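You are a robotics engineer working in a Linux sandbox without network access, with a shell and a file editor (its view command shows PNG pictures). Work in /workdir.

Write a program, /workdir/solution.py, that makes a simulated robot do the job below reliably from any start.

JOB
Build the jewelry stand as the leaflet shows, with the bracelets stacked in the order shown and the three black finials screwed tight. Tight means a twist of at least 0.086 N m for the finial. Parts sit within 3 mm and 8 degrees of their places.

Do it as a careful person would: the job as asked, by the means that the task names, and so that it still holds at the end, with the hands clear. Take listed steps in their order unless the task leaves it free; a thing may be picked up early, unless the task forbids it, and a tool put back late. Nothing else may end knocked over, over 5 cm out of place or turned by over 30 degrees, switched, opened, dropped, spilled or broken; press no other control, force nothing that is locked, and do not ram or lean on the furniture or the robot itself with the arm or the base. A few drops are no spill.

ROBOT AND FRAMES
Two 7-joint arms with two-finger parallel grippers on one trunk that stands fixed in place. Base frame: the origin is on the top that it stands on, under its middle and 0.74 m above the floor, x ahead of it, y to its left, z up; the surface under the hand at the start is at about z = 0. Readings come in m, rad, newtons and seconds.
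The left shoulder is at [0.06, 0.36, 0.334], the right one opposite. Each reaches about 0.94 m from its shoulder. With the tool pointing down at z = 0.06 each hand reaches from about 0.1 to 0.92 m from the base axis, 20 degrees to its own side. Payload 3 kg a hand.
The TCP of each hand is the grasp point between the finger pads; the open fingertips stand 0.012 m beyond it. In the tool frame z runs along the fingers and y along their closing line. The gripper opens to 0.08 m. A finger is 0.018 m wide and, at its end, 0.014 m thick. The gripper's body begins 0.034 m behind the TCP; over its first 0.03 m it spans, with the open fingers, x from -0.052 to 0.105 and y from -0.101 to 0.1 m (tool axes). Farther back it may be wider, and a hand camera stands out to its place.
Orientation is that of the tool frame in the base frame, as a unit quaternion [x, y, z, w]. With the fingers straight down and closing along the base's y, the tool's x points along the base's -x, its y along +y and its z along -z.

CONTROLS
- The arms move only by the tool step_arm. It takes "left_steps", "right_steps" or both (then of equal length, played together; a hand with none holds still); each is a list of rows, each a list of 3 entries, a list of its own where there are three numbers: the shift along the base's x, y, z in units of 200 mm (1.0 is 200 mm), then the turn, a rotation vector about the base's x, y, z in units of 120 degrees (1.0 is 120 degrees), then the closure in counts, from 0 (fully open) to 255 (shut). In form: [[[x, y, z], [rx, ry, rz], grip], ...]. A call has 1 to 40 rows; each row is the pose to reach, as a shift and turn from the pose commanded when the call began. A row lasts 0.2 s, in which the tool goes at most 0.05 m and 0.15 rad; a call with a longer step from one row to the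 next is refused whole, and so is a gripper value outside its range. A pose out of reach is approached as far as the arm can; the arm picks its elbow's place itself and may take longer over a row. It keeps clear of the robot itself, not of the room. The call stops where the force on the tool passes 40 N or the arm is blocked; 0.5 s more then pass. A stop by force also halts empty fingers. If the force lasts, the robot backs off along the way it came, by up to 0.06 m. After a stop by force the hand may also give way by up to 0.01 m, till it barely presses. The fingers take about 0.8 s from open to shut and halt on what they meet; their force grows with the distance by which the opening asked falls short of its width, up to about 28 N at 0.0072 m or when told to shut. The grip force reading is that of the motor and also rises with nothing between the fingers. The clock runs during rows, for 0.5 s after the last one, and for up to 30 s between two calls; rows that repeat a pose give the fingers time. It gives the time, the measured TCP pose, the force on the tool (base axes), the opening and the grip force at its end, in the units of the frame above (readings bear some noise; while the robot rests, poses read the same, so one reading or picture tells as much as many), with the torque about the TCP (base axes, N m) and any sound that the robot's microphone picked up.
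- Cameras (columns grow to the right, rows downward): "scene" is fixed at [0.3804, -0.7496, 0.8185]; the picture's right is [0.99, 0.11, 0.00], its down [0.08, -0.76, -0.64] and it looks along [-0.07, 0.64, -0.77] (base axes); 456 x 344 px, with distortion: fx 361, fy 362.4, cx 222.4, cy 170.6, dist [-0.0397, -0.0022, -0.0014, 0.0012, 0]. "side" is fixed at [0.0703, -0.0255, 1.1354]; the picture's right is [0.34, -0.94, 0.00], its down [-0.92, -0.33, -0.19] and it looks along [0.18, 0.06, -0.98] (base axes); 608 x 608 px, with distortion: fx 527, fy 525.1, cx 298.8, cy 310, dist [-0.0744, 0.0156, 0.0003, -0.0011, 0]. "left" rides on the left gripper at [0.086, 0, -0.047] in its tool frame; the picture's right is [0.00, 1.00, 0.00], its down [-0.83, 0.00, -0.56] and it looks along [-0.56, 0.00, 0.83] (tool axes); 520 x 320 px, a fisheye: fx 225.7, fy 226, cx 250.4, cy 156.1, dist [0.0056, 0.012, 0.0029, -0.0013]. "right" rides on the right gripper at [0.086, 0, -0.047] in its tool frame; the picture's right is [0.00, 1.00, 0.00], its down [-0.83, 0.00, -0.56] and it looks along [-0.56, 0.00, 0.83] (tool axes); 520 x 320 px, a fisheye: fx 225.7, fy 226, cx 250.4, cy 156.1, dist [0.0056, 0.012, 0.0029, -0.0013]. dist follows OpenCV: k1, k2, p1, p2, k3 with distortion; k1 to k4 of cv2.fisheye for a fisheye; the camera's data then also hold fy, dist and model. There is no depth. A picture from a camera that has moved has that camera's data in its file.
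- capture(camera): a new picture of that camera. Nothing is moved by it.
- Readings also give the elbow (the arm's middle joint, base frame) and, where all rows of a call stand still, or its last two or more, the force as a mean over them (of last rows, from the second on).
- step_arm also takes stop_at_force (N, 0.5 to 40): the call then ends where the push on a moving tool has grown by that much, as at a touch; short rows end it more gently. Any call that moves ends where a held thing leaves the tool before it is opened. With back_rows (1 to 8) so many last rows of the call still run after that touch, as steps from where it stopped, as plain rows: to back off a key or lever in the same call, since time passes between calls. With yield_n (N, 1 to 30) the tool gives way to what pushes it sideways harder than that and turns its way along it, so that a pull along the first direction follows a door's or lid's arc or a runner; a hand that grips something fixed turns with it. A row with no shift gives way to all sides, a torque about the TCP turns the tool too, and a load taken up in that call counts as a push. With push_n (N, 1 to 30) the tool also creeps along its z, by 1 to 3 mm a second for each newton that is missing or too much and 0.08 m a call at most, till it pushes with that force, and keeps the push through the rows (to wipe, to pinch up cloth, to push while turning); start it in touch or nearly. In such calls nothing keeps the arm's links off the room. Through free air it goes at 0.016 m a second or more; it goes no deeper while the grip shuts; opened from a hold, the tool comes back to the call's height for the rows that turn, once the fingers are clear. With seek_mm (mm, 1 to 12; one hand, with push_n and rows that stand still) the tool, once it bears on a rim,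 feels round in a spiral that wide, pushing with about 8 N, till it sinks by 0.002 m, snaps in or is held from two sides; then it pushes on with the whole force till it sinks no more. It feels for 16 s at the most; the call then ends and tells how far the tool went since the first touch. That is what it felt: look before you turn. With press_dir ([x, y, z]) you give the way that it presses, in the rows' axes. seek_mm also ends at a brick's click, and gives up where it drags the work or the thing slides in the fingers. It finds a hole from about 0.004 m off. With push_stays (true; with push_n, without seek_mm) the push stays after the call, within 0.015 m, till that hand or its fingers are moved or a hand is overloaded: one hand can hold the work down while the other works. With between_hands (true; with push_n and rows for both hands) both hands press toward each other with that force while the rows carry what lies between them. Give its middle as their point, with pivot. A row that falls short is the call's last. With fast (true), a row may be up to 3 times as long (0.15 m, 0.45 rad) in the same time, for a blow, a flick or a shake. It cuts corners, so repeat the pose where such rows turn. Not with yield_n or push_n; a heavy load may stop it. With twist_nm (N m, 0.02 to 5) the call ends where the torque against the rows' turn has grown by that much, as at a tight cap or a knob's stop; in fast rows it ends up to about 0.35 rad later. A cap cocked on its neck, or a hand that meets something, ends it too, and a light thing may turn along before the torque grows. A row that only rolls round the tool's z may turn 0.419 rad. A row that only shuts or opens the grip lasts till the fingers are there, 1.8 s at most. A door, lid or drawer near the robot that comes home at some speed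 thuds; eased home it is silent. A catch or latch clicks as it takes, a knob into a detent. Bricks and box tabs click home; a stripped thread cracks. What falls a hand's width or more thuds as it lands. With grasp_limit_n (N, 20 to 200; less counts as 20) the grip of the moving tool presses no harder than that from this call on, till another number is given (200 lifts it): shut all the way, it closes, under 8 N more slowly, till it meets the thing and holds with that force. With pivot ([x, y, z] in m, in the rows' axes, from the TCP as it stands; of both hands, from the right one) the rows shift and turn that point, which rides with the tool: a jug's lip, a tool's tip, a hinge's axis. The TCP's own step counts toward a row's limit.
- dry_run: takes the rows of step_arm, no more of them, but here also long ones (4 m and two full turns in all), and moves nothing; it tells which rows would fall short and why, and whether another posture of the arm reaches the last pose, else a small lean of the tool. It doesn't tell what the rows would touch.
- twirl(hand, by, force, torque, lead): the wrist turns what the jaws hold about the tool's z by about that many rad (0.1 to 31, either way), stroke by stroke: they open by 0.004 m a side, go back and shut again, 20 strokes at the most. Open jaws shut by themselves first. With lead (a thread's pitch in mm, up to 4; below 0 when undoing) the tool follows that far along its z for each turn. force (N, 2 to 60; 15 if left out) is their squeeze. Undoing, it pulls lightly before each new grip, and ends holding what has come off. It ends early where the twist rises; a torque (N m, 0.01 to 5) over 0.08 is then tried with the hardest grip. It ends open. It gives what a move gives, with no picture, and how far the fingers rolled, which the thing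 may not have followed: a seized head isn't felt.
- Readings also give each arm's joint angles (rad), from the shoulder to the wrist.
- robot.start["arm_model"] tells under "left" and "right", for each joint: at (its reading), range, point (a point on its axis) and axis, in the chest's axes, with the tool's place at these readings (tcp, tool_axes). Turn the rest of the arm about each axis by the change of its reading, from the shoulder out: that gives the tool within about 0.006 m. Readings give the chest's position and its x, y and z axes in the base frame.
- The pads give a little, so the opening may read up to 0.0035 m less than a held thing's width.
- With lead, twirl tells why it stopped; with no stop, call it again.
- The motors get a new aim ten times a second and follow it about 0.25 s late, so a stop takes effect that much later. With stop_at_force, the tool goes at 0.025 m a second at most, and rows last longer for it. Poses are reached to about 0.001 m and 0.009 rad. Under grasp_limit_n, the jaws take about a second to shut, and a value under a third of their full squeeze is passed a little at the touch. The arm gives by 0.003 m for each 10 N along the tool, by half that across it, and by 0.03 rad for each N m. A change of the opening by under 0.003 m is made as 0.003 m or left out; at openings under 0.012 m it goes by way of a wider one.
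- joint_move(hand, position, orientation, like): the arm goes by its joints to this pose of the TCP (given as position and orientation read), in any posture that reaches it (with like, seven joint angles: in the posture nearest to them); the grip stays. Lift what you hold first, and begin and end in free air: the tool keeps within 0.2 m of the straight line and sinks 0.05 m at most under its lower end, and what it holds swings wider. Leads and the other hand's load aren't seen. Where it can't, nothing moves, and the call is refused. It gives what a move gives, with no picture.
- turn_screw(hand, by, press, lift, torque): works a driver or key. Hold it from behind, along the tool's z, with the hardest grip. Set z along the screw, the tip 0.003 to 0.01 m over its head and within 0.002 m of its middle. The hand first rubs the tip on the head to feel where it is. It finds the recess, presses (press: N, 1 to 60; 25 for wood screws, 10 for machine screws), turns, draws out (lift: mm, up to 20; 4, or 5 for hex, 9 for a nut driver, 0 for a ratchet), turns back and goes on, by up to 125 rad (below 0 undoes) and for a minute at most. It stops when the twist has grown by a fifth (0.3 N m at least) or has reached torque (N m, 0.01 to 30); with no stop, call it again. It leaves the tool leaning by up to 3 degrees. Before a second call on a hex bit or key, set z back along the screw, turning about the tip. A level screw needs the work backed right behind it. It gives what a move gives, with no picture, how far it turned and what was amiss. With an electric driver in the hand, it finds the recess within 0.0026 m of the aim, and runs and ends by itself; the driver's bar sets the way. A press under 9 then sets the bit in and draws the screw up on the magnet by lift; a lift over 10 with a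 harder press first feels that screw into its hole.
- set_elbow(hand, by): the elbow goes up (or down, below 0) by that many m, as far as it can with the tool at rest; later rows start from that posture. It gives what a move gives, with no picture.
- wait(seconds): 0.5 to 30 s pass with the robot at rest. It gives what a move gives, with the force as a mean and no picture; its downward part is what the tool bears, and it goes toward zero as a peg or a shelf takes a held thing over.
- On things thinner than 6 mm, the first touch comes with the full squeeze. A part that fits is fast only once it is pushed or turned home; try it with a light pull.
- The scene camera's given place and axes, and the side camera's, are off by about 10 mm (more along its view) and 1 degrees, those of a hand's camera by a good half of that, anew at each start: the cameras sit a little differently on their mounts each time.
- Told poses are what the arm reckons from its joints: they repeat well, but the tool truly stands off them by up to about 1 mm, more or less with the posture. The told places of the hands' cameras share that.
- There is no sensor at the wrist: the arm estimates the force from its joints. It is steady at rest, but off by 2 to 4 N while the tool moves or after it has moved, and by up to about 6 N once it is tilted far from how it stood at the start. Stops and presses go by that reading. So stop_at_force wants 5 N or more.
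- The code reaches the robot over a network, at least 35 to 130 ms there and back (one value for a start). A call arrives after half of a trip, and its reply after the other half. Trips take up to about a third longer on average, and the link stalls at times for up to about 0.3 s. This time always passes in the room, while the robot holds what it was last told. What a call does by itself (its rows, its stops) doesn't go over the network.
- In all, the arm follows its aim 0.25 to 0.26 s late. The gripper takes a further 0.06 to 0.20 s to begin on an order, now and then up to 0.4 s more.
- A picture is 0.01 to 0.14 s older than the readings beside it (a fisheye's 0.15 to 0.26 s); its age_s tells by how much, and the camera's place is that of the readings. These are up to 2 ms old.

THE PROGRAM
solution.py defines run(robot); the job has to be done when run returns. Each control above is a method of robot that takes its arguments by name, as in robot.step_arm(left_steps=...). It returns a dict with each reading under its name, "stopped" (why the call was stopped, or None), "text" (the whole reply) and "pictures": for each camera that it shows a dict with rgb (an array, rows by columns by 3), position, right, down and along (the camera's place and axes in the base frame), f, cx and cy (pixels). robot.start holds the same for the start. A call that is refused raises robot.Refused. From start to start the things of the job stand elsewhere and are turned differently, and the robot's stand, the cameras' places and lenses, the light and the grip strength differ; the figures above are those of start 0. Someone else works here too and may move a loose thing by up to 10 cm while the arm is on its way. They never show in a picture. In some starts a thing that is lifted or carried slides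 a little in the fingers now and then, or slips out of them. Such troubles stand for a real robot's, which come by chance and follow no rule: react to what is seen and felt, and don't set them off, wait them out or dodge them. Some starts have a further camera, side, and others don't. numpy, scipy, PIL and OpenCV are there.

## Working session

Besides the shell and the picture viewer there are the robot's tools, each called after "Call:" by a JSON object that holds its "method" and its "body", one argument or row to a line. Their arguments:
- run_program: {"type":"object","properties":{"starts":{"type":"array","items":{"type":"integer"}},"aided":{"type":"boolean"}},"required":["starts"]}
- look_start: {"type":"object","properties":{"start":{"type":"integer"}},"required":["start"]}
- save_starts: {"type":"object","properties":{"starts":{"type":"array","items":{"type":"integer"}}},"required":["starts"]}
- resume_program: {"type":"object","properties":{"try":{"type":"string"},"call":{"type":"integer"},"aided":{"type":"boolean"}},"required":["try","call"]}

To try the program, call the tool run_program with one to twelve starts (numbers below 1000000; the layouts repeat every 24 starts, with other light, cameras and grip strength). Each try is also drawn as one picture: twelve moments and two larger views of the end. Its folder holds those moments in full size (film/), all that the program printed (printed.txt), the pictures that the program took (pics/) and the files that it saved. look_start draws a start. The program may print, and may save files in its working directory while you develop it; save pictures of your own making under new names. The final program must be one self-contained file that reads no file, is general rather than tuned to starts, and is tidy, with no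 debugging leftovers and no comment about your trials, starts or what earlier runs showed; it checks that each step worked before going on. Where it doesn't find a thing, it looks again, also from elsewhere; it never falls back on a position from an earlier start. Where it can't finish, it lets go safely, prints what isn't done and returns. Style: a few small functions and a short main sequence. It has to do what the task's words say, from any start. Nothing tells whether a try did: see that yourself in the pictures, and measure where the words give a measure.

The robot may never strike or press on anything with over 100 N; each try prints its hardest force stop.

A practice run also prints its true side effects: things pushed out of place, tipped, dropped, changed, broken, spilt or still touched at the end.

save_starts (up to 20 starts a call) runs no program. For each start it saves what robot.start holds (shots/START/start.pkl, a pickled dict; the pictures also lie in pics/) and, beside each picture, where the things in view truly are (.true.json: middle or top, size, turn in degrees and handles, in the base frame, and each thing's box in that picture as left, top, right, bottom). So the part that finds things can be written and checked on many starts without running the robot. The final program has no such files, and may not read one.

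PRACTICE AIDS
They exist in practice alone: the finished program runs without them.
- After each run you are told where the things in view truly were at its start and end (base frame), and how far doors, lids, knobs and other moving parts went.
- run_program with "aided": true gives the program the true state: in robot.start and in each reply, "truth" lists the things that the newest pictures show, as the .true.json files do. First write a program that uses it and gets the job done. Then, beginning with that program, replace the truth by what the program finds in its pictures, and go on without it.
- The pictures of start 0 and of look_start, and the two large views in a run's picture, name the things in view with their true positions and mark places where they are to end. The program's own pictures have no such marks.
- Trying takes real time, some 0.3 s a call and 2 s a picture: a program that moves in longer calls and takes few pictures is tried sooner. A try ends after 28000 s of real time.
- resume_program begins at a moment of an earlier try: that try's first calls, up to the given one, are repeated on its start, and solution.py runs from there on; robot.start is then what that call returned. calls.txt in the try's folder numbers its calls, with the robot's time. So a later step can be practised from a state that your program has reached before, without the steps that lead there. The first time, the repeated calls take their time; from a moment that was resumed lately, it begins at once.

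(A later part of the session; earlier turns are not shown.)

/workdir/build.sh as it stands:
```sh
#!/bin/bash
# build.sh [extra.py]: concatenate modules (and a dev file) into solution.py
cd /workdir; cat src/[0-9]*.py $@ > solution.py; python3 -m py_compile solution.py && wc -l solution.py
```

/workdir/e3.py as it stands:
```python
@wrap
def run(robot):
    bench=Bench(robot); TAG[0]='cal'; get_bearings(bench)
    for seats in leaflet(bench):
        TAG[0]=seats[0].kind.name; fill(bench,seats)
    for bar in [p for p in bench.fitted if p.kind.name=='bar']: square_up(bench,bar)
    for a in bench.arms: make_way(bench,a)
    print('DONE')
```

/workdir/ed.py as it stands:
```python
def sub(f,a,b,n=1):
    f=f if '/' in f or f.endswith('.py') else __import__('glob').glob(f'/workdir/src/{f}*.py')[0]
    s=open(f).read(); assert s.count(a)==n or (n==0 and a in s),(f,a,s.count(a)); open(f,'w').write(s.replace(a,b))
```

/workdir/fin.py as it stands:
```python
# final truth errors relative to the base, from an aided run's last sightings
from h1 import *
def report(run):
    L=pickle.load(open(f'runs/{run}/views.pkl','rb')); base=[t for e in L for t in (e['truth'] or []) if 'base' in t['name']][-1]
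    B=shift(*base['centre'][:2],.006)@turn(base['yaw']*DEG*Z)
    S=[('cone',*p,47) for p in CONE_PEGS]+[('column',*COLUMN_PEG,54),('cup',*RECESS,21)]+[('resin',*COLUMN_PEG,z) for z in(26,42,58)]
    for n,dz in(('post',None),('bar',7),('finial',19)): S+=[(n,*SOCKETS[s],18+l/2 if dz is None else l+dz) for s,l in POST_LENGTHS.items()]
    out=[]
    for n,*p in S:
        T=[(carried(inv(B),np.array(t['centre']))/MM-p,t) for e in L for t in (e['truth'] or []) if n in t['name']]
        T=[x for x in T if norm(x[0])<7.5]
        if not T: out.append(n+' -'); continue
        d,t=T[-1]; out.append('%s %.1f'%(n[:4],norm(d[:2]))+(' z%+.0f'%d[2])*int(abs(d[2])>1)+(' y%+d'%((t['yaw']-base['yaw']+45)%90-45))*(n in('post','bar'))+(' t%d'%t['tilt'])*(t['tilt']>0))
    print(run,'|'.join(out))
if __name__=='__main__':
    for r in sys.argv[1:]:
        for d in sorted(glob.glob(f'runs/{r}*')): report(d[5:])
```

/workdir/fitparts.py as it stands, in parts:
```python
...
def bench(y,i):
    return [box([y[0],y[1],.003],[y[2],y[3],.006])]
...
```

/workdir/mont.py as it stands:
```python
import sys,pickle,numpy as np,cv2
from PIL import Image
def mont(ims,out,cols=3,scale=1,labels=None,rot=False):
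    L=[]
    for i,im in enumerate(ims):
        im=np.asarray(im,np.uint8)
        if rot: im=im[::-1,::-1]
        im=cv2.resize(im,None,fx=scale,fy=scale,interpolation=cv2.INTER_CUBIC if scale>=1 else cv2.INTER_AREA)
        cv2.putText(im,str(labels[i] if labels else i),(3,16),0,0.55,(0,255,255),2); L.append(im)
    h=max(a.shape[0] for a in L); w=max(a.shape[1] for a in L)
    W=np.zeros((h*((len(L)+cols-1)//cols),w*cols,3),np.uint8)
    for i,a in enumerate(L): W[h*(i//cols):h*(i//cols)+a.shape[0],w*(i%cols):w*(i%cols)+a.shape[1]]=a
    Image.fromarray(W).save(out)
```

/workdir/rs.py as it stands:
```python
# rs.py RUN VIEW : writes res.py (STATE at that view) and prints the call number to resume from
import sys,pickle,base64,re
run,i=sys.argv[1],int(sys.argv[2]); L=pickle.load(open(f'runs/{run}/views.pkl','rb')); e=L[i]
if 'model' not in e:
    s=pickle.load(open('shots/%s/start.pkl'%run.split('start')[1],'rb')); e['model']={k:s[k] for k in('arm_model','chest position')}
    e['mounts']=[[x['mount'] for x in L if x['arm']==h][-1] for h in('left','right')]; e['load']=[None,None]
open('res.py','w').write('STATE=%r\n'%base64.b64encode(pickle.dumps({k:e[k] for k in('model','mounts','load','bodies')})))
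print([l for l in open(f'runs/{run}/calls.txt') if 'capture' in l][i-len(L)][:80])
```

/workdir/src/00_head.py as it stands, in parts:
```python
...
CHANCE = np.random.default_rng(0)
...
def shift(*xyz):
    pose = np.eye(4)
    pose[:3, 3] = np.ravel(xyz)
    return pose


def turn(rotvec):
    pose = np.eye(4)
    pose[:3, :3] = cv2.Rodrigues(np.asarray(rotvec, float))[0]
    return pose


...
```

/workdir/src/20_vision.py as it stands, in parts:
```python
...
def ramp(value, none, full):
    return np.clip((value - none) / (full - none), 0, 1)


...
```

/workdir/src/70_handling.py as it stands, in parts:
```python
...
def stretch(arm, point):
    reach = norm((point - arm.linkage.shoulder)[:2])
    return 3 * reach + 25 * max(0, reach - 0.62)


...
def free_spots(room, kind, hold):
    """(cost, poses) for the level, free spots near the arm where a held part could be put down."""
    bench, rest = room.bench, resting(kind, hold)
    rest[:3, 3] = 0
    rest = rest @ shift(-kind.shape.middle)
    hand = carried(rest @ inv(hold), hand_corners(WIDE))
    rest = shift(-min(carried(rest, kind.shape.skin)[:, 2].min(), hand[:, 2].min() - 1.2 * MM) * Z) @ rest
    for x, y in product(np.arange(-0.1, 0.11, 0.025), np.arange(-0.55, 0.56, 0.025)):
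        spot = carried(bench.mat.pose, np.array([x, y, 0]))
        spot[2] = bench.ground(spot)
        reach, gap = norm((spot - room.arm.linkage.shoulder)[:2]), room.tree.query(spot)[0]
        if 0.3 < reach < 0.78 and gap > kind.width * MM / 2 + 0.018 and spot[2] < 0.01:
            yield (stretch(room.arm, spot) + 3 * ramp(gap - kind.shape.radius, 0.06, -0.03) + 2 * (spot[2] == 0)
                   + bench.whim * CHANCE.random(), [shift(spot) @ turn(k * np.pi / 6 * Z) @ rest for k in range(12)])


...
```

```bash
cd /workdir && python3 - <<'E'
from ed import *
sub('70','''            yield (stretch(room.arm, spot) + 3 * ramp(gap - kind.shape.radius, 0.06, -0.03) + 2 * (spot[2] == 0)
                   + bench.whim * CHANCE.random(), [shift(spot) @ turn(k * np.pi / 6 * Z) @ rest for k in range(12)])''','''            cramp = 3 * ramp(gap - kind.shape.radius, 0.06, -0.03) + 2 * ramp(reach, 0.35, 0.3) + 2 * (spot[2] == 0)
            yield (stretch(room.arm, spot) + cramp + bench.whim * CHANCE.random(),
                   [shift(spot) @ turn(k * np.pi / 6 * Z) @ rest for k in range(12)])''')
E
./build.sh dev.py e3.py && (python3 t3.py 0 2 7 >/tmp/a & python3 t3.py 1 16 >/tmp/b; wait; cat /tmp/a /tmp/b) | cut -c1-300
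```

```text
1721 solution.py
0 sim 306 cpu 36 coneLp-29 yellLp-12 tealRp44 mediLp22 barLp22o21[280,-298 l90]Rp-29 barRp12w33[405,-424 l0]Rp12 finiLp44 finiR[405,-300 l0]R
2 sim 291 cpu 39 coneLp-29 tealRp22 mediLp22 barLp12 barLp12 barLp44[305,-299 l90]Rp22 finiRp-12 finiR[405,-300 l0]R
7 sim 261 cpu 36 coneLp-29 cupRp12 yellLp-12 tealRp33 mediLp22 shorLp22 barLp12[255,-249 l90]L barLo25[255,-249 l0]L finiLp12
1 sim 271 cpu 65 red Rp-12 yellLp-12 tealRp33 mediLp22 barRo-47w33[406,-425 l0]R barLp46o31[405,325 l89]L finiLp12
16 sim 277 cpu 35 yellLp12 tealRp44 mediLp22 shorLp22 barLp44[283,-209 l90]L barLo47w33[258,-209 l0]L finiLp22[258,-184 l6]L
```

```bash
cd /workdir && ./build.sh dev.py e3.py && grep -n "cramp = " solution.py && ls runs | tail -3
```

```text
1721 solution.py
1288:            cramp = 3 * ramp(gap - kind.shape.radius, 0.06, -0.03) + 2 * ramp(reach, 0.35, 0.3) + 2 * (spot[2] == 0)
020_start2
020_start4
020_start6
```

Call:
{"method": "run_program", "body": {
  "starts": [0,2,3,4,7,9,10,16],
  "aided": true
}}

```text
start 0: the program ran to its end; ended at 1707 s after 923 calls; force stops 0; side effects: none; picture: runs/021_start0/film.png
truly, at the start (base frame, m): marble base middle [0.346, -0.05, 0.026], turned -90.0 degrees; bracelet column middle [0.404, -0.26, 0.042], turned -34.0 degrees; resin bracelet middle [0.218, -0.394, 0.014], turned 129.0 degrees; resin bracelet middle [0.198, -0.276, 0.012], turned 176.0 degrees; resin bracelet middle [0.479, -0.406, 0.014], turned -68.0 degrees; ring cone middle [0.399, 0.16, 0.035], turned -177.0 degrees; ring cone middle [0.447, -0.054, 0.035], turned 84.0 degrees; earring cup middle [0.464, -0.125, 0.015], turned -90.0 degrees; tall brass post middle [0.441, 0.205, 0.111],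 turned -90.0 degrees; necklace bar middle [0.306, 0.36, 0.01], turned 42.0 degrees; medium brass post middle [0.441, 0.26, 0.091], turned -90.0 degrees; necklace bar middle [0.384, 0.299, 0.015], turned -84.0 degrees; short brass post middle [0.441, 0.15, 0.071], turned -90.0 degrees; necklace bar middle [0.197, -0.013, 0.013], turned 62.0 degrees; finial middle [0.213, 0.393, 0.012], turned 94.0 degrees; finial middle [0.209, 0.218, 0.016], turned -105.0 degrees
truly, at the end (base frame, m): marble base middle [0.346, -0.05, 0.026], turned -90.0 degrees; bracelet column middle [0.32, 0.039, 0.06], turned -138.0 degrees; resin bracelet middle [0.32, 0.037, 0.032], turned -81.0 degrees; resin bracelet middle [0.321, 0.038, 0.048], turned -63.0 degrees; resin bracelet middle [0.319, 0.038, 0.064], turned -10.0 degrees; ring cone middle [0.314, -0.086, 0.053], turned -85.0 degrees; ring cone middle [0.314, -0.038, 0.053], turned 144.0 degrees; earring cup middle [0.318, -0.148, 0.027], turned -29.0 degrees; tall brass post middle [0.394, 0.04, 0.129], turned -89.0 degrees; necklace bar middle [0.394, 0.04, 0.223], turned 91.0 degrees; medium brass post middle [0.394, -0.05, 0.109], turned -178.0 degrees; necklace bar middle [0.394, -0.14, 0.143], turned 90.0 degrees; short brass post middle [0.394, -0.14, 0.089], turned -88.0 degrees; necklace bar middle [0.394, -0.05, 0.183], turned 91.0 degrees; finial middle [0.394, 0.04, 0.235], turned -14.0 degrees; finial middle [0.394, -0.05, 0.195], turned -5.0 degrees

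start 2: the program ran to its end; ended at 1901 s after 1016 calls; force stops 0; side effects: none; picture: runs/021_start2/film.png
truly, at the start (base frame, m): marble base middle [0.346, -0.05, 0.026], turned -90.0 degrees; bracelet column middle [0.456, -0.27, 0.042], turned -21.0 degrees; resin bracelet middle [0.275, -0.397, 0.014], turned -32.0 degrees; resin bracelet middle [0.286, -0.265, 0.014], turned -90.0 degrees; resin bracelet middle [0.457, -0.392, 0.014], turned -136.0 degrees; ring cone middle [0.401, 0.15, 0.035], turned -129.0 degrees; ring cone middle [0.485, 0.088, 0.035], turned 102.0 degrees; earring cup middle [0.464, -0.125, 0.015], turned -90.0 degrees; tall brass post middle [0.441, 0.205, 0.111], turned -90.0 degrees; necklace bar middle [0.469, 0.31, 0.015], turned 167.0 degrees; medium brass post middle [0.441, 0.26, 0.091], turned -90.0 degrees; necklace bar middle [0.239, 0.368, 0.01], turned 45.0 degrees; short brass post middle [0.441, 0.15, 0.071], turned -90.0 degrees; necklace bar middle [0.356, 0.19, 0.023], turned -90.0 degrees; finial middle [0.21, 0.149, 0.016], turned -3.0 degrees; finial middle [0.249, 0.099, 0.018], turned 96.0 degrees
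truly, at the end (base frame, m): marble base middle [0.346, -0.05, 0.026], turned -90.0 degrees; bracelet column middle [0.32, 0.038, 0.06], turned -139.0 degrees; resin bracelet middle [0.32, 0.038, 0.032], turned 45.0 degrees; resin bracelet middle [0.32, 0.038, 0.048], turned -60.0 degrees; resin bracelet middle [0.319, 0.039, 0.064], turned -91.0 degrees; ring cone middle [0.314, -0.085, 0.053], turned -23.0 degrees; ring cone middle [0.314, -0.038, 0.053], turned 164.0 degrees; earring cup middle [0.318, -0.147, 0.027], turned -43.0 degrees; tall brass post middle [0.394, 0.04, 0.129], turned 2.0 degrees; necklace bar middle [0.394, -0.05, 0.183], turned 90.0 degrees; medium brass post middle [0.394, -0.05, 0.109], turned -179.0 degrees; necklace bar middle [0.394, 0.04, 0.223], turned -89.0 degrees; short brass post middle [0.394, -0.14, 0.089], turned -88.0 degrees; necklace bar middle [0.394, -0.14, 0.143], turned -93.0 degrees; finial middle [0.394, -0.14, 0.155], turned 1.0 degrees; finial middle [0.394, 0.04, 0.235], turned 50.0 degrees

start 3: the program ran to its end; ended at 1487 s after 809 calls; force stops 0; side effects: none; picture: runs/021_start3/film.png
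truly, at the start (base frame, m): marble base middle [0.3, 0.041, 0.026], turned -76.0 degrees; bracelet column middle [0.394, -0.161, 0.042], turned 121.0 degrees; resin bracelet middle [0.182, -0.235, 0.011], turned -59.0 degrees; resin bracelet middle [0.286, -0.165, 0.014], turned -90.0 degrees; resin bracelet middle [0.337, -0.376, 0.012], turned -96.0 degrees; ring cone middle [0.473, 0.143, 0.035], turned -136.0 degrees; ring cone middle [0.46, 0.064, 0.035], turned -112.0 degrees; earring cup middle [0.464, -0.025, 0.015], turned -90.0 degrees; tall brass post middle [0.441, 0.305, 0.111], turned -90.0 degrees; necklace bar middle [0.328, 0.486, 0.013], turned -64.0 degrees; medium brass post middle [0.441, 0.36, 0.091], turned -90.0 degrees; necklace bar middle [0.339, 0.294, 0.023], turned 134.0 degrees; short brass post middle [0.441, 0.25, 0.071], turned -90.0 degrees; necklace bar middle [0.199, 0.263, 0.009], turned -86.0 degrees; finial middle [0.409, 0.437, 0.018], turned 40.0 degrees; finial middle [0.461, 0.442, 0.018], turned -85.0 degrees
truly, at the end (base frame, m): marble base middle [0.3, 0.041, 0.026], turned -76.0 degrees; bracelet column middle [0.253, 0.121, 0.06], turned -25.0 degrees; resin bracelet middle [0.253, 0.122, 0.032], turned -139.0 degrees; resin bracelet middle [0.254, 0.121, 0.048], turned 115.0 degrees; resin bracelet middle [0.254, 0.121, 0.064], turned 137.0 degrees; ring cone middle [0.278, -0.002, 0.053], turned 180.0 degrees; ring cone middle [0.266, 0.045, 0.053], turned 155.0 degrees; earring cup middle [0.296, -0.06, 0.027], turned -49.0 degrees; tall brass post middle [0.325, 0.14, 0.128], turned -164.0 degrees; necklace bar middle [0.347, 0.053, 0.183], turned 103.0 degrees; medium brass post middle [0.347, 0.052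, 0.108], turned 16.0 degrees; necklace bar middle [0.368, -0.035, 0.143], turned 101.0 degrees; short brass post middle [0.368, -0.035, 0.088], turned -164.0 degrees; necklace bar middle [0.325, 0.14, 0.223], turned -78.0 degrees; finial middle [0.325, 0.14, 0.235], turned -109.0 degrees; finial middle [0.368, -0.035, 0.155], turned -145.0 degrees

start 4: the program ran to its end; ended at 1843 s after 944 calls; force stops 0; side effects: none; picture: runs/021_start4/film.png
truly, at the start (base frame, m): marble base middle [0.346, 0.05, 0.026], turned -90.0 degrees; bracelet column middle [0.423, -0.175, 0.042], turned -4.0 degrees; resin bracelet middle [0.202, -0.307, 0.012], turned -153.0 degrees; resin bracelet middle [0.233, -0.191, 0.014], turned 156.0 degrees; resin bracelet middle [0.408, -0.314, 0.014], turned 140.0 degrees; ring cone middle [0.479, 0.26, 0.035], turned -148.0 degrees; ring cone middle [0.466, 0.195, 0.035], turned 0.0 degrees; earring cup middle [0.464, -0.025, 0.015], turned -90.0 degrees; tall brass post middle [0.441, 0.305, 0.111], turned -90.0 degrees; necklace bar middle [0.316, 0.48, 0.012], turned 145.0 degrees; medium brass post middle [0.441, 0.36, 0.091], turned -90.0 degrees; necklace bar middle [0.48, 0.357, 0.015], turned 101.0 degrees; short brass post middle [0.441, 0.25, 0.071], turned -90.0 degrees; necklace bar middle [0.328, 0.354, 0.02], turned -59.0 degrees; finial middle [0.405, 0.343, 0.018], turned 148.0 degrees; finial middle [0.249, 0.305, 0.018], turned -166.0 degrees
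truly, at the end (base frame, m): marble base middle [0.346, 0.05, 0.026], turned -90.0 degrees; bracelet column middle [0.32, 0.138, 0.06], turned 57.0 degrees; resin bracelet middle [0.32, 0.139, 0.032], turned 57.0 degrees; resin bracelet middle [0.32, 0.138, 0.048], turned 5.0 degrees; resin bracelet middle [0.32, 0.139, 0.064], turned -177.0 degrees; ring cone middle [0.314, 0.014, 0.053], turned 126.0 degrees; ring cone middle [0.313, 0.062, 0.053], turned 74.0 degrees; earring cup middle [0.317, -0.047, 0.027], turned -14.0 degrees; tall brass post middle [0.394, 0.14, 0.129], turned -87.0 degrees; necklace bar middle [0.393, -0.04, 0.143], turned -93.0 degrees; medium brass post middle [0.394, 0.05, 0.109], turned -179.0 degrees; necklace bar middle [0.394, 0.05, 0.183], turned 89.0 degrees; short brass post middle [0.393, -0.04, 0.089], turned -178.0 degrees; necklace bar middle [0.394, 0.14, 0.223], turned 89.0 degrees; finial middle [0.393, -0.04, 0.155], turned -146.0 degrees; finial middle [0.394, 0.14, 0.235], turned 174.0 degrees

start 7: the program ran to its end; ended at 1809 s after 995 calls; force stops 0; side effects: none; picture: runs/021_start7/film.png
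truly, at the start (base frame, m): marble base middle [0.346, 0.0, 0.026], turned -90.0 degrees; bracelet column middle [0.386, -0.198, 0.042], turned 130.0 degrees; resin bracelet middle [0.242, -0.347, 0.014], turned 60.0 degrees; resin bracelet middle [0.127, -0.211, 0.008], turned 59.0 degrees; resin bracelet middle [0.43, -0.361, 0.014], turned -128.0 degrees; ring cone middle [0.402, 0.187, 0.035], turned 14.0 degrees; ring cone middle [0.451, 0.031, 0.035], turned -55.0 degrees; earring cup middle [0.308, -0.198, 0.015], turned 0.0 degrees; tall brass post middle [0.441, 0.255, 0.111], turned -90.0 degrees; necklace bar middle [0.483, 0.384, 0.015], turned -35.0 degrees; medium brass post middle [0.441, 0.31, 0.091], turned -90.0 degrees; necklace bar middle [0.228, -0.011, 0.015], turned -102.0 degrees; short brass post middle [0.441, 0.2, 0.071], turned -90.0 degrees; necklace bar middle [0.328, 0.421, 0.009], turned 173.0 degrees; finial middle [0.489, 0.239, 0.018], turned 67.0 degrees; finial middle [0.385, 0.354, 0.018], turned -159.0 degrees
truly, at the end (base frame, m): marble base middle [0.346, 0.0, 0.026], turned -90.0 degrees; bracelet column middle [0.321, 0.088, 0.06], turned 162.0 degrees; resin bracelet middle [0.321, 0.088, 0.032], turned -122.0 degrees; resin bracelet middle [0.32, 0.087, 0.048], turned 132.0 degrees; resin bracelet middle [0.321, 0.089, 0.064], turned -69.0 degrees; ring cone middle [0.314, -0.037, 0.053], turned 105.0 degrees; ring cone middle [0.314, 0.012, 0.053], turned -129.0 degrees; earring cup middle [0.319, -0.098, 0.027], turned 16.0 degrees; tall brass post middle [0.394, 0.089, 0.129], turned -91.0 degrees; necklace bar middle [0.394, -0.09, 0.143], turned -91.0 degrees; medium brass post middle [0.394, 0.0, 0.109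], turned -178.0 degrees; necklace bar middle [0.394, -0.001, 0.183], turned 88.0 degrees; short brass post middle [0.394, -0.09, 0.089], turned -179.0 degrees; necklace bar middle [0.394, 0.089, 0.223], turned 89.0 degrees; finial middle [0.394, 0.0, 0.195], turned -47.0 degrees; finial middle [0.394, -0.09, 0.155], turned 72.0 degrees

start 9: the program ran to its end; ended at 1893 s after 990 calls; force stops 0; side effects: none; picture: runs/021_start9/film.png
truly, at the start (base frame, m): marble base middle [0.346, -0.05, 0.026], turned -90.0 degrees; bracelet column middle [0.466, -0.196, 0.042], turned -87.0 degrees; resin bracelet middle [0.199, -0.402, 0.012], turned 161.0 degrees; resin bracelet middle [0.264, -0.269, 0.014], turned 33.0 degrees; resin bracelet middle [0.401, -0.343, 0.014], turned -54.0 degrees; ring cone middle [0.452, 0.051, 0.035], turned 140.0 degrees; ring cone middle [0.399, 0.144, 0.035], turned 165.0 degrees; earring cup middle [0.46, -0.08, 0.015], turned -2.0 degrees; tall brass post middle [0.441, 0.205, 0.111], turned -90.0 degrees; necklace bar middle [0.222, 0.163, 0.015], turned -46.0 degrees; medium brass post middle [0.441, 0.26, 0.091], turned -90.0 degrees; necklace bar middle [0.48, 0.327, 0.015], turned 39.0 degrees; short brass post middle [0.441, 0.15, 0.071], turned -90.0 degrees; necklace bar middle [0.226, 0.045, 0.015], turned 79.0 degrees; finial middle [0.226, 0.388, 0.012], turned -73.0 degrees; finial middle [0.295, 0.247, 0.018], turned 78.0 degrees
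truly, at the end (base frame, m): marble base middle [0.346, -0.05, 0.026], turned -90.0 degrees; bracelet column middle [0.321, 0.038, 0.06], turned -56.0 degrees; resin bracelet middle [0.32, 0.038, 0.032], turned 162.0 degrees; resin bracelet middle [0.32, 0.038, 0.048], turned -30.0 degrees; resin bracelet middle [0.32, 0.038, 0.064], turned 6.0 degrees; ring cone middle [0.314, -0.038, 0.053], turned -144.0 degrees; ring cone middle [0.315, -0.086, 0.053], turned -93.0 degrees; earring cup middle [0.319, -0.148, 0.027], turned 46.0 degrees; tall brass post middle [0.395, 0.04, 0.129], turned -89.0 degrees; necklace bar middle [0.395, -0.05, 0.183], turned -90.0 degrees; medium brass post middle [0.395, -0.05, 0.109], turned -177.0 degrees; necklace bar middle [0.394, -0.14, 0.143], turned -92.0 degrees; short brass post middle [0.394, -0.14, 0.089], turned 2.0 degrees; necklace bar middle [0.394, 0.04, 0.223], turned 90.0 degrees; finial middle [0.395, 0.04, 0.235], turned 75.0 degrees; finial middle [0.395, -0.05, 0.195], turned 76.0 degrees

start 10: the program ran to its end; ended at 1705 s after 901 calls; force stops 0; side effects: none; picture: runs/021_start10/film.png
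truly, at the start (base frame, m): marble base middle [0.243, -0.031, 0.026], turned 0.0 degrees; bracelet column middle [0.414, -0.319, 0.042], turned -96.0 degrees; resin bracelet middle [0.229, -0.454, 0.014], turned -90.0 degrees; resin bracelet middle [0.23, -0.339, 0.014], turned -90.0 degrees; resin bracelet middle [0.368, -0.511, 0.014], turned -136.0 degrees; ring cone middle [0.432, -0.05, 0.035], turned -176.0 degrees; ring cone middle [0.393, -0.133, 0.035], turned 78.0 degrees; earring cup middle [0.377, -0.233, 0.015], turned 18.0 degrees; tall brass post middle [0.386, 0.131, 0.111], turned -90.0 degrees; necklace bar middle [0.304, 0.274, 0.015], turned 87.0 degrees; medium brass post middle [0.386, 0.186, 0.091], turned -90.0 degrees; necklace bar middle [0.234, 0.32, 0.012], turned 67.0 degrees; short brass post middle [0.386, 0.076, 0.071], turned -90.0 degrees; necklace bar middle [0.347, 0.138, 0.015], turned -84.0 degrees; finial middle [0.372, 0.255, 0.018], turned 169.0 degrees; finial middle [0.188, 0.099, 0.018], turned 150.0 degrees
truly, at the end (base frame, m): marble base middle [0.242, -0.031, 0.026], turned 0.0 degrees; bracelet column middle [0.154, -0.057, 0.06], turned 53.0 degrees; resin bracelet middle [0.155, -0.057, 0.032], turned 46.0 degrees; resin bracelet middle [0.155, -0.056, 0.048], turned 29.0 degrees; resin bracelet middle [0.154, -0.057, 0.064], turned -134.0 degrees; ring cone middle [0.279, -0.062, 0.053], turned -127.0 degrees; ring cone middle [0.23, -0.062, 0.053], turned -1.0 degrees; earring cup middle [0.341, -0.058, 0.027], turned -88.0 degrees; tall brass post middle [0.152, 0.017, 0.128], turned 1.0 degrees; necklace bar middle [0.332, 0.018, 0.143], turned 178.0 degrees; medium brass post middle [0.242, 0.017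, 0.109], turned 93.0 degrees; necklace bar middle [0.242, 0.017, 0.183], turned -1.0 degrees; short brass post middle [0.332, 0.018, 0.089], turned -177.0 degrees; necklace bar middle [0.152, 0.017, 0.223], turned -179.0 degrees; finial middle [0.332, 0.018, 0.155], turned -79.0 degrees; finial middle [0.152, 0.017, 0.235], turned 68.0 degrees

start 16: the program ran to its end; ended at 1638 s after 904 calls; force stops 0; side effects: none; picture: runs/021_start16/film.png
truly, at the start (base frame, m): marble base middle [0.349, 0.04, 0.026], turned -90.0 degrees; bracelet column middle [0.459, -0.179, 0.042], turned 162.0 degrees; resin bracelet middle [0.202, -0.324, 0.012], turned -155.0 degrees; resin bracelet middle [0.126, -0.156, 0.008], turned 80.0 degrees; resin bracelet middle [0.44, -0.309, 0.014], turned -71.0 degrees; ring cone middle [0.464, 0.155, 0.035], turned 48.0 degrees; ring cone middle [0.37, -0.126, 0.035], turned -96.0 degrees; earring cup middle [0.468, 0.038, 0.015], turned -93.0 degrees; tall brass post middle [0.444, 0.295, 0.111], turned -90.0 degrees; necklace bar middle [0.206, 0.039, 0.009], turned -89.0 degrees; medium brass post middle [0.444, 0.35, 0.091], turned -90.0 degrees; necklace bar middle [0.464, 0.429, 0.015], turned -122.0 degrees; short brass post middle [0.444, 0.24, 0.071], turned -90.0 degrees; necklace bar middle [0.201, 0.38, 0.01], turned -16.0 degrees; finial middle [0.489, 0.318, 0.018], turned -78.0 degrees; finial middle [0.287, 0.448, 0.015], turned -148.0 degrees
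truly, at the end (base frame, m): marble base middle [0.349, 0.04, 0.026], turned -90.0 degrees; bracelet column middle [0.324, 0.129, 0.06], turned -135.0 degrees; resin bracelet middle [0.324, 0.129, 0.032], turned 71.0 degrees; resin bracelet middle [0.324, 0.129, 0.048], turned -57.0 degrees; resin bracelet middle [0.324, 0.13, 0.064], turned -147.0 degrees; ring cone middle [0.316, 0.005, 0.053], turned 3.0 degrees; ring cone middle [0.317, 0.053, 0.053], turned -148.0 degrees; earring cup middle [0.321, -0.058, 0.027], turned -140.0 degrees; tall brass post middle [0.397, 0.13, 0.129], turned 92.0 degrees; necklace bar middle [0.397, 0.04, 0.183], turned -93.0 degrees; medium brass post middle [0.397, 0.04, 0.109], turned -178.0 degrees; necklace bar middle [0.397, -0.05, 0.143], turned 89.0 degrees; short brass post middle [0.397, -0.05, 0.089], turned 180.0 degrees; necklace bar middle [0.397, 0.13, 0.223], turned -92.0 degrees; finial middle [0.397, 0.04, 0.195], turned -4.0 degrees; finial middle [0.397, 0.13, 0.235], turned -74.0 degrees
```

```bash
cd /workdir && cp -r src good021 && python3 fin.py 021 && cat p.sh && ./p.sh 021 'Trying|Not done|DONE|##|!!|SLID|Trace|real' 200
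```

```text
021_start0 cone 0.0|cone 0.0|colu 1.0|cup 0.0|resi 1.0|resi 1.0|resi 1.0|post 0.0 y+1|post 0.0 y+2|post 0.0 y+2|bar 0.0 y+1|bar 0.0 y+1|bar 0.0 y+0|fini 0.0|fini 0.0|finial -
021_start10 cone 1.0|cone 1.4|colu 0.0|cup 1.4|resi 1.0|resi 1.4|resi 0.0|post 0.0 y+1|post 0.0 y+3|post 1.0 y+3|bar 0.0 y+1|bar 0.0 y-1|bar 1.0 y-2|fini 0.0|finial -|fini 1.0
021_start16 cone 1.0|cone 1.4|colu 1.4|cup 0.0|resi 1.4|resi 1.4|resi 2.2|post 0.0 y+2|post 0.0 y+2|post 0.0 y+0|bar 0.0 y-2|bar 0.0 y-3|bar 0.0 y-1|fini 0.0|fini 0.0|finial -
021_start2 cone 0.0|cone 1.0|colu 0.0|cup 1.0|resi 0.0|resi 0.0|resi 1.4|post 0.0 y+2|post 0.0 y+1|post 0.0 y+2|bar 0.0 y+1|bar 0.0 y+0|bar 0.0 y-3|fini 0.0|finial -|fini 0.0
021_start3 cone 0.1|cone 0.5|colu 1.0|cup 1.0|resi 2.0|resi 1.0|resi 1.0|post 0.2 y+2|post 0.7 z-1 y+2|post 0.4 z-1 y+2|bar 0.2 y-2|bar 0.6 y-1|bar 0.4 y-3|fini 0.2|finial -|fini 0.4
021_start4 cone 1.0|cone 0.0|colu 0.0|cup 1.4|resi 1.0|resi 0.0|resi 1.0|post 0.0 y+3|post 0.0 y+1|post 1.0 y+2|bar 0.0 y-1|bar 0.0 y-1|bar 1.0 y-3|fini 0.0|finial -|fini 1.0
021_start7 cone 0.0|cone 1.0|colu 1.0|cup 1.0|resi 1.0|resi 1.0|resi 1.4|post 1.0 y-1|post 0.0 y+2|post 0.0 y+1|bar 1.0 y-1|bar 1.0 y-2|bar 0.0 y-1|finial -|fini 0.0|fini 0.0
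021_start9 cone 0.0|cone 1.0|colu 1.0|cup 1.0|resi 0.0|resi 0.0|resi 0.0|post 1.0 y+1|post 1.0 y+3|post 0.0 y+2|bar 0.0 y+0|bar 1.0 y+0|bar 0.0 y-2|fini 1.0|fini 1.0|finial -
#!/bin/bash
# p.sh RUN [grep-pattern] ; RUN like 012 or 012_start1
if [ -d runs/$1 ]; then F=runs/$1/printed.txt; else F=$(ls runs/$1_*/printed.txt); fi
for f in $F; do echo "== $(basename $(dirname $f))"; grep -v '^ *$' $f | grep -E "${2:-.}" | tr -s ' ' | cut -c1-${3:-150}; done
== 021_start0
DONE
real 2329 s cpu 148 s views 188
== 021_start10
 hold v90 fit 0.58 alt 0.60 w 12.0 [-3.43 0.23 4.65 0.33 0.83 -0.03] SLID
DONE
real 2466 s cpu 196 s views 171
== 021_start16
DONE
real 2274 s cpu 145 s views 181
== 021_start2
 !! joint_move was refused: it found no way there; nothing moved left [ 1.48 0.36 -0.54 2.92 0.58 -0.44 0.42] [ 0.6 -0.5 0. 2.3 0. 1.34 0.42] [ 1.12 -0.55 -0.42 2.29 -0.22 1.37 0.63]
Trying again: the fingers missed the red bracelet.
Trying again: the tall post cannot be gripped where it lies.
Trying again: no tall post is in sight and within reach.
 !! joint_move was refused: it found no way there; nothing moved left [ 1.5 0.1 -0.21 2.94 1.13 -0.14 -0.38] [ 1.09 -0.44 0.2 2.92 0.38 0.63 -0.04] [ 1.59 -0.47 -0.4 2.93 -0.07 0.6 0.27]
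DONE
real 2763 s cpu 302 s views 199
== 021_start3
 hold v64 fit 0.47 alt 0.60 w 74.7 [-4.93 0.13 1.19 -1.19 5.94 -0.16] SLID
 hold v78 fit 0.69 alt 0.69 w 12.1 [-1.56 -0.14 0.39 -0.01 -0.15 -0.03] SLID
 !! joint_move was refused: it found no way there; nothing moved right [ 0.59 -0.3 0.01 1.8 0.01 1.64 -0. ] [ 0.68 0.87 0.79 1.55 -0.69 1.02 -1.25] [ 0.91 0.74 0.47 1.57 -0.39 0.93 -1.4 ]
DONE
real 2173 s cpu 108 s views 159
== 021_start4
Trying again: the finial has moved.
DONE
real 2653 s cpu 166 s views 182
== 021_start7
 !! joint_move was refused: it found no way there; nothing moved right [ 0.59 -0.5 0.01 2.3 0. 1.34 -0.5 ] [-0.15 0.42 0.72 2.82 -0.58 -0.3 -0.5 ] [-0.38 0.55 1.15 2.84 0.37 -0.29 -1.31]
 ## right joint_move t314 v50 stopped (right hand): the held thing left the tool; the commanded pose is now the measured one
!!swing right [-0.27 -0.01 0.51 2.93 -0.22 0.79 -0.1 ] [0.22 0.28 0.1 2.48 0.18 0.95 0.17] [-0.3 -0.8 -0.01 2.3 -0. 1.5 0.01]
Trying again: the right arm stopped on its way.
Trying again: the red bracelet slipped out of the fingers.
Trying again: the fingers met something on their way down to the teal bracelet.
 !! joint_move was refused: it found no way there; nothing moved left [ 1.07 0.65 0.23 1.87 -0.23 0.65 -0.08] [ 1.05 0.53 0.26 1.88 -0.2 0.75 -0.1 ] [ 1.04 0.53 0.27 1.88 -0.2 0.75 -0.1 ]
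DONE
real 2564 s cpu 154 s views 195
== 021_start9
 !! joint_move was refused: it found no way there; nothing moved left [ 1.48 0.37 -0.45 2.86 0.85 -0.41 0.29] [ 0.6 -0.5 0. 2.3 0. 1.34 0.29] [ 1.15 -0.56 -0.44 2.29 -0.23 1.37 0.51]
Trying again: the short post cannot be gripped where it lies.
Trying again: no short post is in sight and within reach.
DONE
real 2761 s cpu 214 s views 185
```

View /workdir/runs/021_start9/film.png

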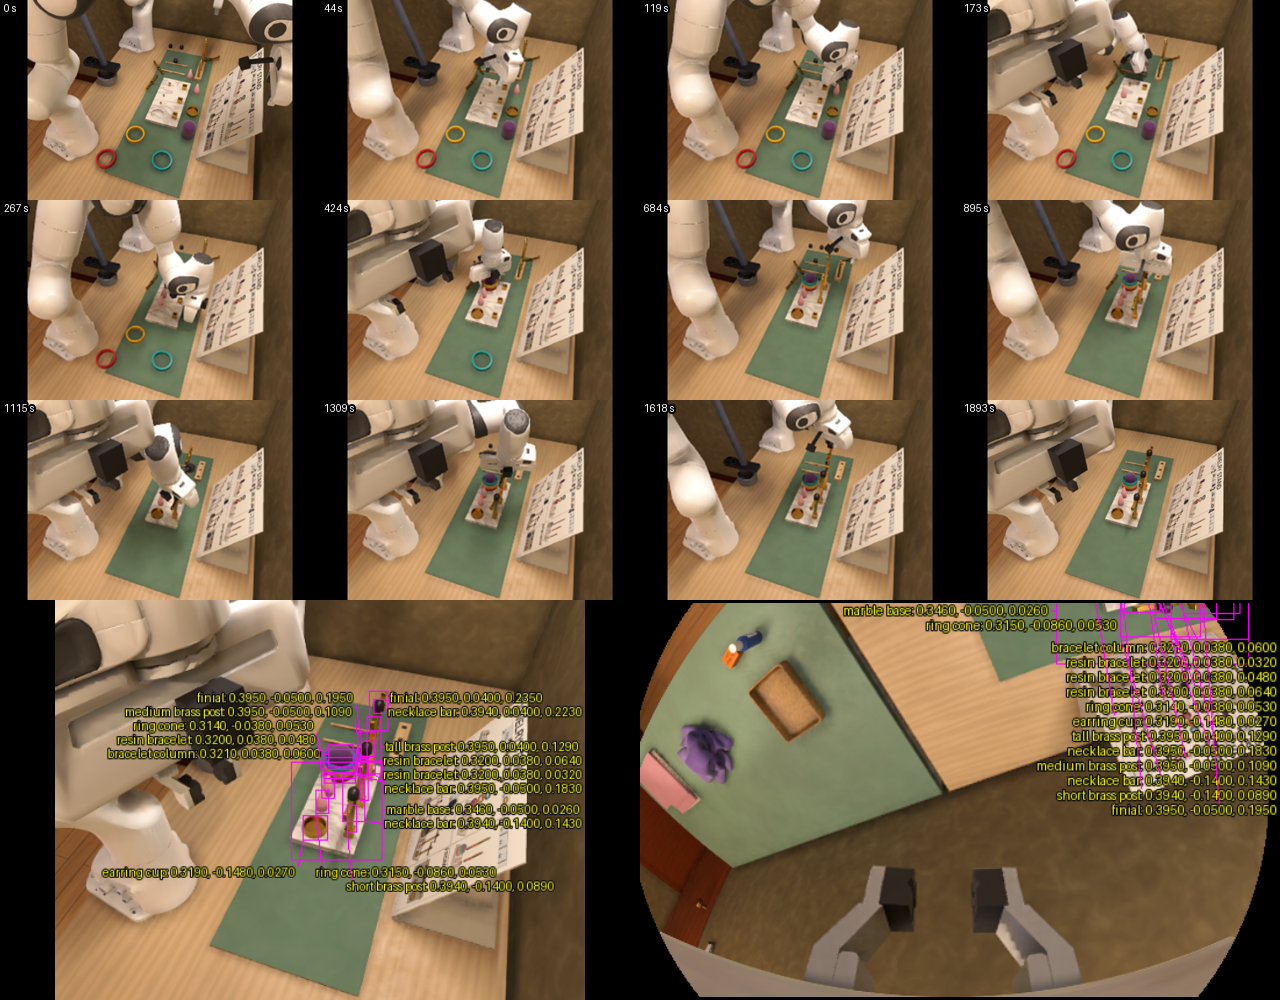

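```bash
cd /workdir && grep -v '^ *$' runs/021_start2/printed.txt | tr -s ' ' | grep -E -B5 -A12 "Trying again" | cut -c1-170 | head -70; echo; grep -v '^ *$' runs/021_start9/printed.txt | tr -s ' ' | grep -E -B3 -A22 "cannot be gripped" | cut -c1-170
```

```text
 seated v45 fit 0.81 [ 0.36 0.52 0.83 0.19 -0.21 0.47] cup(319,-148,27 y-43 t0)
red bracelet right [ 274.23 -396.78 13.35]
 settle v46 fit 0.61 lean 1.1 off flat 1.2 [ 275.19 -397.34 14.46]
 hover v48 fit 0.67 col 0.87 [-0.11 -0.12 0.01] pitch 22
 gripped [ 0.52 0.2 0.6 0.09 -0.28 0.14] [-0.4 -0.3 -1.9] 0.0 False
Trying again: the fingers missed the red bracelet.
 base gain -0.00 [-1. -0.61 0. -0. -0. -0.51]
 stock tall 0.57 medi 0.68 shor 0.60 red 0.08 yell 0.72 teal 0.76 bar 0.67 bar 0.72 bar 0.45 fini 0.48 fini 0.56 fini 0.52
red bracelet right [ 333.27 -367.98 14.11]
 settle v55 fit 0.72 lean 1.1 off flat 1.2 [ 333.5 -368.98 14.43]
 hover v57 fit 0.70 col 0.77 [0.08 0.02 0.02] pitch 12
 gripped [ 0.35 0.15 -0.4 -0.03 -0.17 0.32] [-0.1 -1.3 -1.3] 0.076 True
 hold v58 fit 0.80 alt 0.73 w 76.0 [-0.16 -0.37 -1. -0.12 -0.37 -0.03] 
 hold v59 fit 0.81 alt 0.76 w 76.0 [-0.32 -0.32 -0.92 0.06 -0.57 -0. ] 
 carrier fit 0.76 [ 0.83 0.59 -0.28] v59
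 peck left 0.1 [-0.1 -1.2 -0.5] False [ 0.34 -0.4 0.07 0.21 -0.12 -0.11]
 carrier fit 0.78 [ 0.8 0.44 -0.16] v61
 seated v61 fit 0.66 [ 0.35 -0.45 0.21 0.17 0.07 -1.19] bracelet(320,38,32 y45 t0)
--
 carrier fit 0.75 [ 0.93 0.37 -0.72] v73
 peck left 1.9 [-1.1 -0.9 -0.4] True [-0.45 0.1 1.9 0.2 -0.09 0.01]
 carrier fit 0.83 [ 0.84 0.37 -0.56] v75
 seated v75 fit 0.74 [-0.49 0.94 0.45 0.58 -0.5 -0.07] column(320,38,60 y-139 t0) bracelet(319,38,64 y-91 t0)
tall post left [440.47 203.89 111. ]
Trying again: the tall post cannot be gripped where it lies.
 base gain 0.00 [-1.13 -0.68 0. -0. -0. -0.53]
 stock tall 0.58 medi 0.66 shor 0.62 bar 0.68 bar 0.72 bar 0.43 fini 0.46 fini 0.56 fini 0.50
Trying again: no tall post is in sight and within reach.
 base gain 0.00 [-1.2 -0.63 0. -0. -0. -0.57]
 stock medi 0.66 shor 0.59 bar 0.70 bar 0.69 bar 0.40 fini 0.48 fini 0.58 fini 0.54
tall post left [440.47 203.89 111. ]
 hover v92 fit 0.50 col 0.75 [ 0.56 -0.2 -0.01] pitch 0
 gripped [ 0.42 0.3 -0.29 0. -0. -0.28] [1.9 0.8 0. ] 0.012 True
 hold v93 fit 0.54 alt 0.53 w 12.0 [-7.81 0.25 3.47 0.44 -1.12 0.01] 
 hold v94 fit 0.74 alt 0.68 w 12.0 [-0.07 -0.8 2.01 0.6 0.3 0.02] 
 carrier fit 0.75 [ 1.18 -0.87 0.2 ] v94
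 peck left -1.2 [ 3.5 -0.7 1. ] True [ 0.43 -0.58 -1.23 0.17 0.1 0.37]
 carrier fit 0.77 [ 1.26 -0.77 0.1 ] v96
 seated v96 fit 0.67 [ 1.03 -0.31 -0.19 0.12 -0.04 0.09] post(394,40,129 y0 t0)
medium post left [440.31 258.89 91. ]

 carrier fit 0.83 [-0.58 0.01 0.98] v85
 seated v85 fit 0.66 [ 0.23 -0.82 0.07 0.04 -0.14 -0.73] post(394,-50,109 y-180 t0)
short post right [439.63 151.36 71. ]
Trying again: the short post cannot be gripped where it lies.
 base gain -0.00 [ 0.11 0.14 0. 0. -0. 0.12]
 stock shor 0.62 bar 0.59 bar 0.66 bar 0.72 fini 0.58 fini 0.55 fini 0.44
Trying again: no short post is in sight and within reach.
 base gain 0.00 [ 0.11 0.03 0. -0. 0. 0.1 ]
 stock bar 0.57 bar 0.64 bar 0.67 fini 0.61 fini 0.50 fini 0.43
short post right [439.63 151.36 71. ]
 hover v102 fit 0.61 col 0.75 [ 0.32 0.35 -0. ] pitch 10
 gripped [ 0.2 0.1 -0.24 -0.06 0.44 0.03] [-0.9 0.5 0.1] 0.012 True
 hold v103 fit 0.70 alt 0.59 w 12.0 [-1.21 0.5 1.17 0.09 0.58 0.03] 
 hold v104 fit 0.69 alt 0.62 w 12.0 [-0.85 0.23 1.14 0.19 0.41 -0.04] 
 carrier fit 0.76 [ 0.27 -0.04 -0.15] v104
 peck left -1.1 [-0.6 0.4 4.7] False [-0.01 0.53 -1.12 0.02 -0.33 -0.19]
 carrier fit 0.85 [ 0.13 0.02 -0.27] v106
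 seated v106 fit 0.63 [ 0.33 -0.02 -0.11 0.13 -0.4 -0.39] post(394,-140,89 y0 t0)
bar left [479.57 329.5 16.1 ]
 settle v107 fit 0.58 lean 2.0 off flat 2.2 [480.17 327.15 16.59]
 hover v111 fit 0.63 col 0.84 [-1.26 -0.52 0.02] pitch 0
 gripped [-0.41 -0.12 -0.4 -0.01 0.36 -0.3 ] [-0.2 -1.8 -0.4] 0.0178 True
 carrier fit 0.57 [-0.61 0.92 0. ] v113
 peck left 0.0 [-0.7 -1.8 -1.4] True [ 0.3 -0.32 0.01 0.06 0.03 0.05]
 carrier fit 0.46 [-0.44 0.04 -0. ] v115
 seated v115 fit 0.62 [-0.11 0.86 0.47 0.19 0.18 0.75] bar(394,-140,143 y-90 t0)
```

```bash
cd /workdir && grep -v '^ *$' runs/021_start7/printed.txt | tr -s ' ' | grep -E -B6 -A8 "Trying again" | cut -c1-170 | head -60; cat off.py; cat pk.py
```

```text
 settle v46 fit 0.70 lean 0.6 off flat 1.2 [ 241.8 -346.59 13.28]
 hover v48 fit 0.65 col 0.89 [-0.47 -0.6 -0.02] pitch 33
 gripped [-0.51 -0.42 0.2 -0.02 -0.23 -0.04] [0.6 0.2 1. ] 0.0756 False
 hold v49 fit 0.73 alt 0.68 w 75.6 [ 0.58 0.36 0.44 -0.09 -0.8 -0.06] 
 ## right joint_move t314 v50 stopped (right hand): the held thing left the tool; the commanded pose is now the measured one
!!swing right [-0.27 -0.01 0.51 2.93 -0.22 0.79 -0.1 ] [0.22 0.28 0.1 2.48 0.18 0.95 0.17] [-0.3 -0.8 -0.01 2.3 -0. 1.5 0.01]
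Trying again: the right arm stopped on its way.
 base gain -0.00 [ 1.3 -0.89 0. -0. -0. 0.6 ]
 stock tall 0.65 medi 0.70 shor 0.58 red 0.00 yell 0.92 teal 0.81 bar 0.72 bar 0.51 bar 0.72 fini 0.61 fini 0.43 fini 0.40
Trying again: the red bracelet slipped out of the fingers.
 base gain 0.00 [ 1.02 -1.04 0. -0. -0. 0.63]
 stock tall 0.65 medi 0.71 shor 0.56 red 0.00 yell 0.93 teal 0.78 bar 0.75 bar 0.63 bar 0.75 fini 0.62 fini 0.43 fini 0.42
red bracelet right [ 298.91 -303.46 14.16]
 settle v63 fit 0.68 lean 0.4 off flat 0.5 [ 297.96 -302.77 13.72]
 hover v65 fit 0.76 col 0.77 [ 1.59 0.56 -0.03] pitch -22
 gripped [-0.37 -0.34 -0.4 0.29 -0.33 0.1 ] [ 1.2 -0.8 0.4] 0.0749 False
 hold v66 fit 0.83 alt 0.78 w 74.9 [ 0.75 0.52 -0.08 -0.38 0.01 0.15] 
 hold v67 fit 0.81 alt 0.76 w 74.9 [ 0.7 0.51 -0.06 -0.34 -0.02 0.13] 
--
 peck left 0.7 [ 1.1 -0.4 2.6] False [-0.16 -0.16 0.7 0.08 -0.07 -0.17]
 carrier fit 0.67 [-0.06 0.28 1.6 ] v81
 seated v81 fit 0.69 [-0.21 -0.5 0.41 -0.06 -0.21 0.64] bracelet(320,87,48 y132 t0)
teal bracelet right [ 429.44 -361.97 13.61]
 settle v82 fit 0.83 lean 0.8 off flat 0.7 [ 429.68 -360.68 13.86]
 hover v84 fit 0.74 col 0.90 [-0.21 -0.06 0.01] pitch 12
Trying again: the fingers met something on their way down to the teal bracelet.
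 base gain -0.00 [ 1.13 -0.71 0. -0. -0. 0.58]
 stock tall 0.66 medi 0.72 shor 0.57 teal 0.21 bar 0.73 bar 0.56 bar 0.71 fini 0.61 fini 0.38 fini 0.41
teal bracelet right [ 411.69 -298.45 12.57]
 settle v91 fit 0.73 lean 0.8 off flat 1.0 [ 410.28 -297.6 13.58]
 hover v93 fit 0.78 col 0.94 [-0.25 0.11 0.01] pitch 12
 gripped [-0.57 0.03 0.3 -0.25 -0.45 -0.18] [ 0.1 -1.5 1.2] 0.0749 True
 hold v94 fit 0.83 alt 0.77 w 74.9 [-0.04 0.52 0.09 -0.31 -0.55 -0.07] 
 hold v95 fit 0.79 alt 0.73 w 74.9 [-0.21 0.41 0.2 -0.46 -0.69 -0.1 ] 
import glob,pickle,time,sys
exec(''.join(open(f).read() for f in sorted(glob.glob('/workdir/src/[0-8]*.py'))))
from mont import mont
np.set_printoptions(precision=1,suppress=True,linewidth=170)
class A:
    def __init__(s,n): s.name=n; s.mount=np.array([[0,-.827,-.5622,.0858],[1,0,0,0],[0,-.5622,.827,-.0472],[0,0,0,1]])
def oldviews(run,arms):
    V=[]
    for p in pickle.load(open(f'/workdir/runs/{run}/shots.pkl','rb')):
        h=p['cam']
        if h not in arms: continue
        T=shift(p['read'][h+'_position']); T[:3,:3]=Rotation.from_quat(p['read'][h+'_orientation']).as_matrix()
        V.append(View(arms[h],p,T,p['read'][h+'_gripper_width']))
    return V
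def overlay(v,bodies,k=2,crop=None,size=380):
    im=cv2.resize(np.uint8(v.picture['rgb']),None,fx=k,fy=k,interpolation=cv2.INTER_CUBIC)
    for b in bodies:
        P=carried(b.pose,b.shape.edges_seen(carried(inv(b.pose),place(v.eye)),False)[0]); P=P[v.sees(P)]
        for u in ((v.pixels(P)+.5)*k-.5).round().astype(int): im[u[1]:u[1]+1+k//5,u[0]:u[0]+1+k//5]=(0,0,255) if k<3 else (0,255,255)
    if crop is not None:
        uv=v.pixels(crop.skin).clip([0,0],[520,320]); c=(uv.min(0)+uv.max(0))*k/2; r=int((np.ptp(uv,axis=0).max()/2+10)*k)
        im=cv2.resize(cv2.getRectSubPix(im,(2*r,2*r),tuple(map(float,c))),(size,size),interpolation=cv2.INTER_AREA)
    return im
def load(run):
    LOG=pickle.load(open(glob.glob(f'/workdir/runs/{run}/views.pkl')[0],'rb')); arms={h:A(h) for h in('left','right')}; V=[]
    for e in LOG: arms[e['arm']].mount=e['mount']
    for i,e in enumerate(LOG):
        p=dict(e['picture']); p['rgb']=cv2.imdecode(p['rgb'],1); v=View(arms[e['arm']],p,e['tool'],e['opening']); v.tag=e['tag']; v.truth=e['truth']; v.e=e; v.index=i; V.append(v)
    return V
def benchof(v):
    b=Bench.__new__(Bench); b.loose=[]; b.fitted=[]; b.leaflets=[]; b.letdowns=[]
    for n,pose,f in v.e['bodies']:
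        if n=='mat': b.mat=Body(MAT,pose)
        elif n=='leaflet': b.leaflets.append(Body(LEAFLET,pose))
        elif n=='base': b.base=Body(BASE,pose)
        else: (b.fitted if f else b.loose).append(Part(KINDS[n],pose))
    return b
# pk.py RUN a b kind : truth of the load at views a..b vs belief
from h1 import *
V=load(sys.argv[1])
for v in V[int(sys.argv[2]):int(sys.argv[3])+1]:
    ld=v.e['load'][v.e['arm']=='right']
    if not ld: continue
    p=benchof(v).loose[ld[0]]
    print(v.index,'belief',p.middle/MM,'lean %.0f'%(lean(p.pose)/DEG),' '.join('%s(%d,%d,%d y%d t%d)'%(t['name'].split()[-1],*np.round(np.array(t['centre'])*1000),t['yaw'],t['tilt']) for t in things(v) if norm((np.array(t['centre'])-p.middle)[:2])<.025))
```

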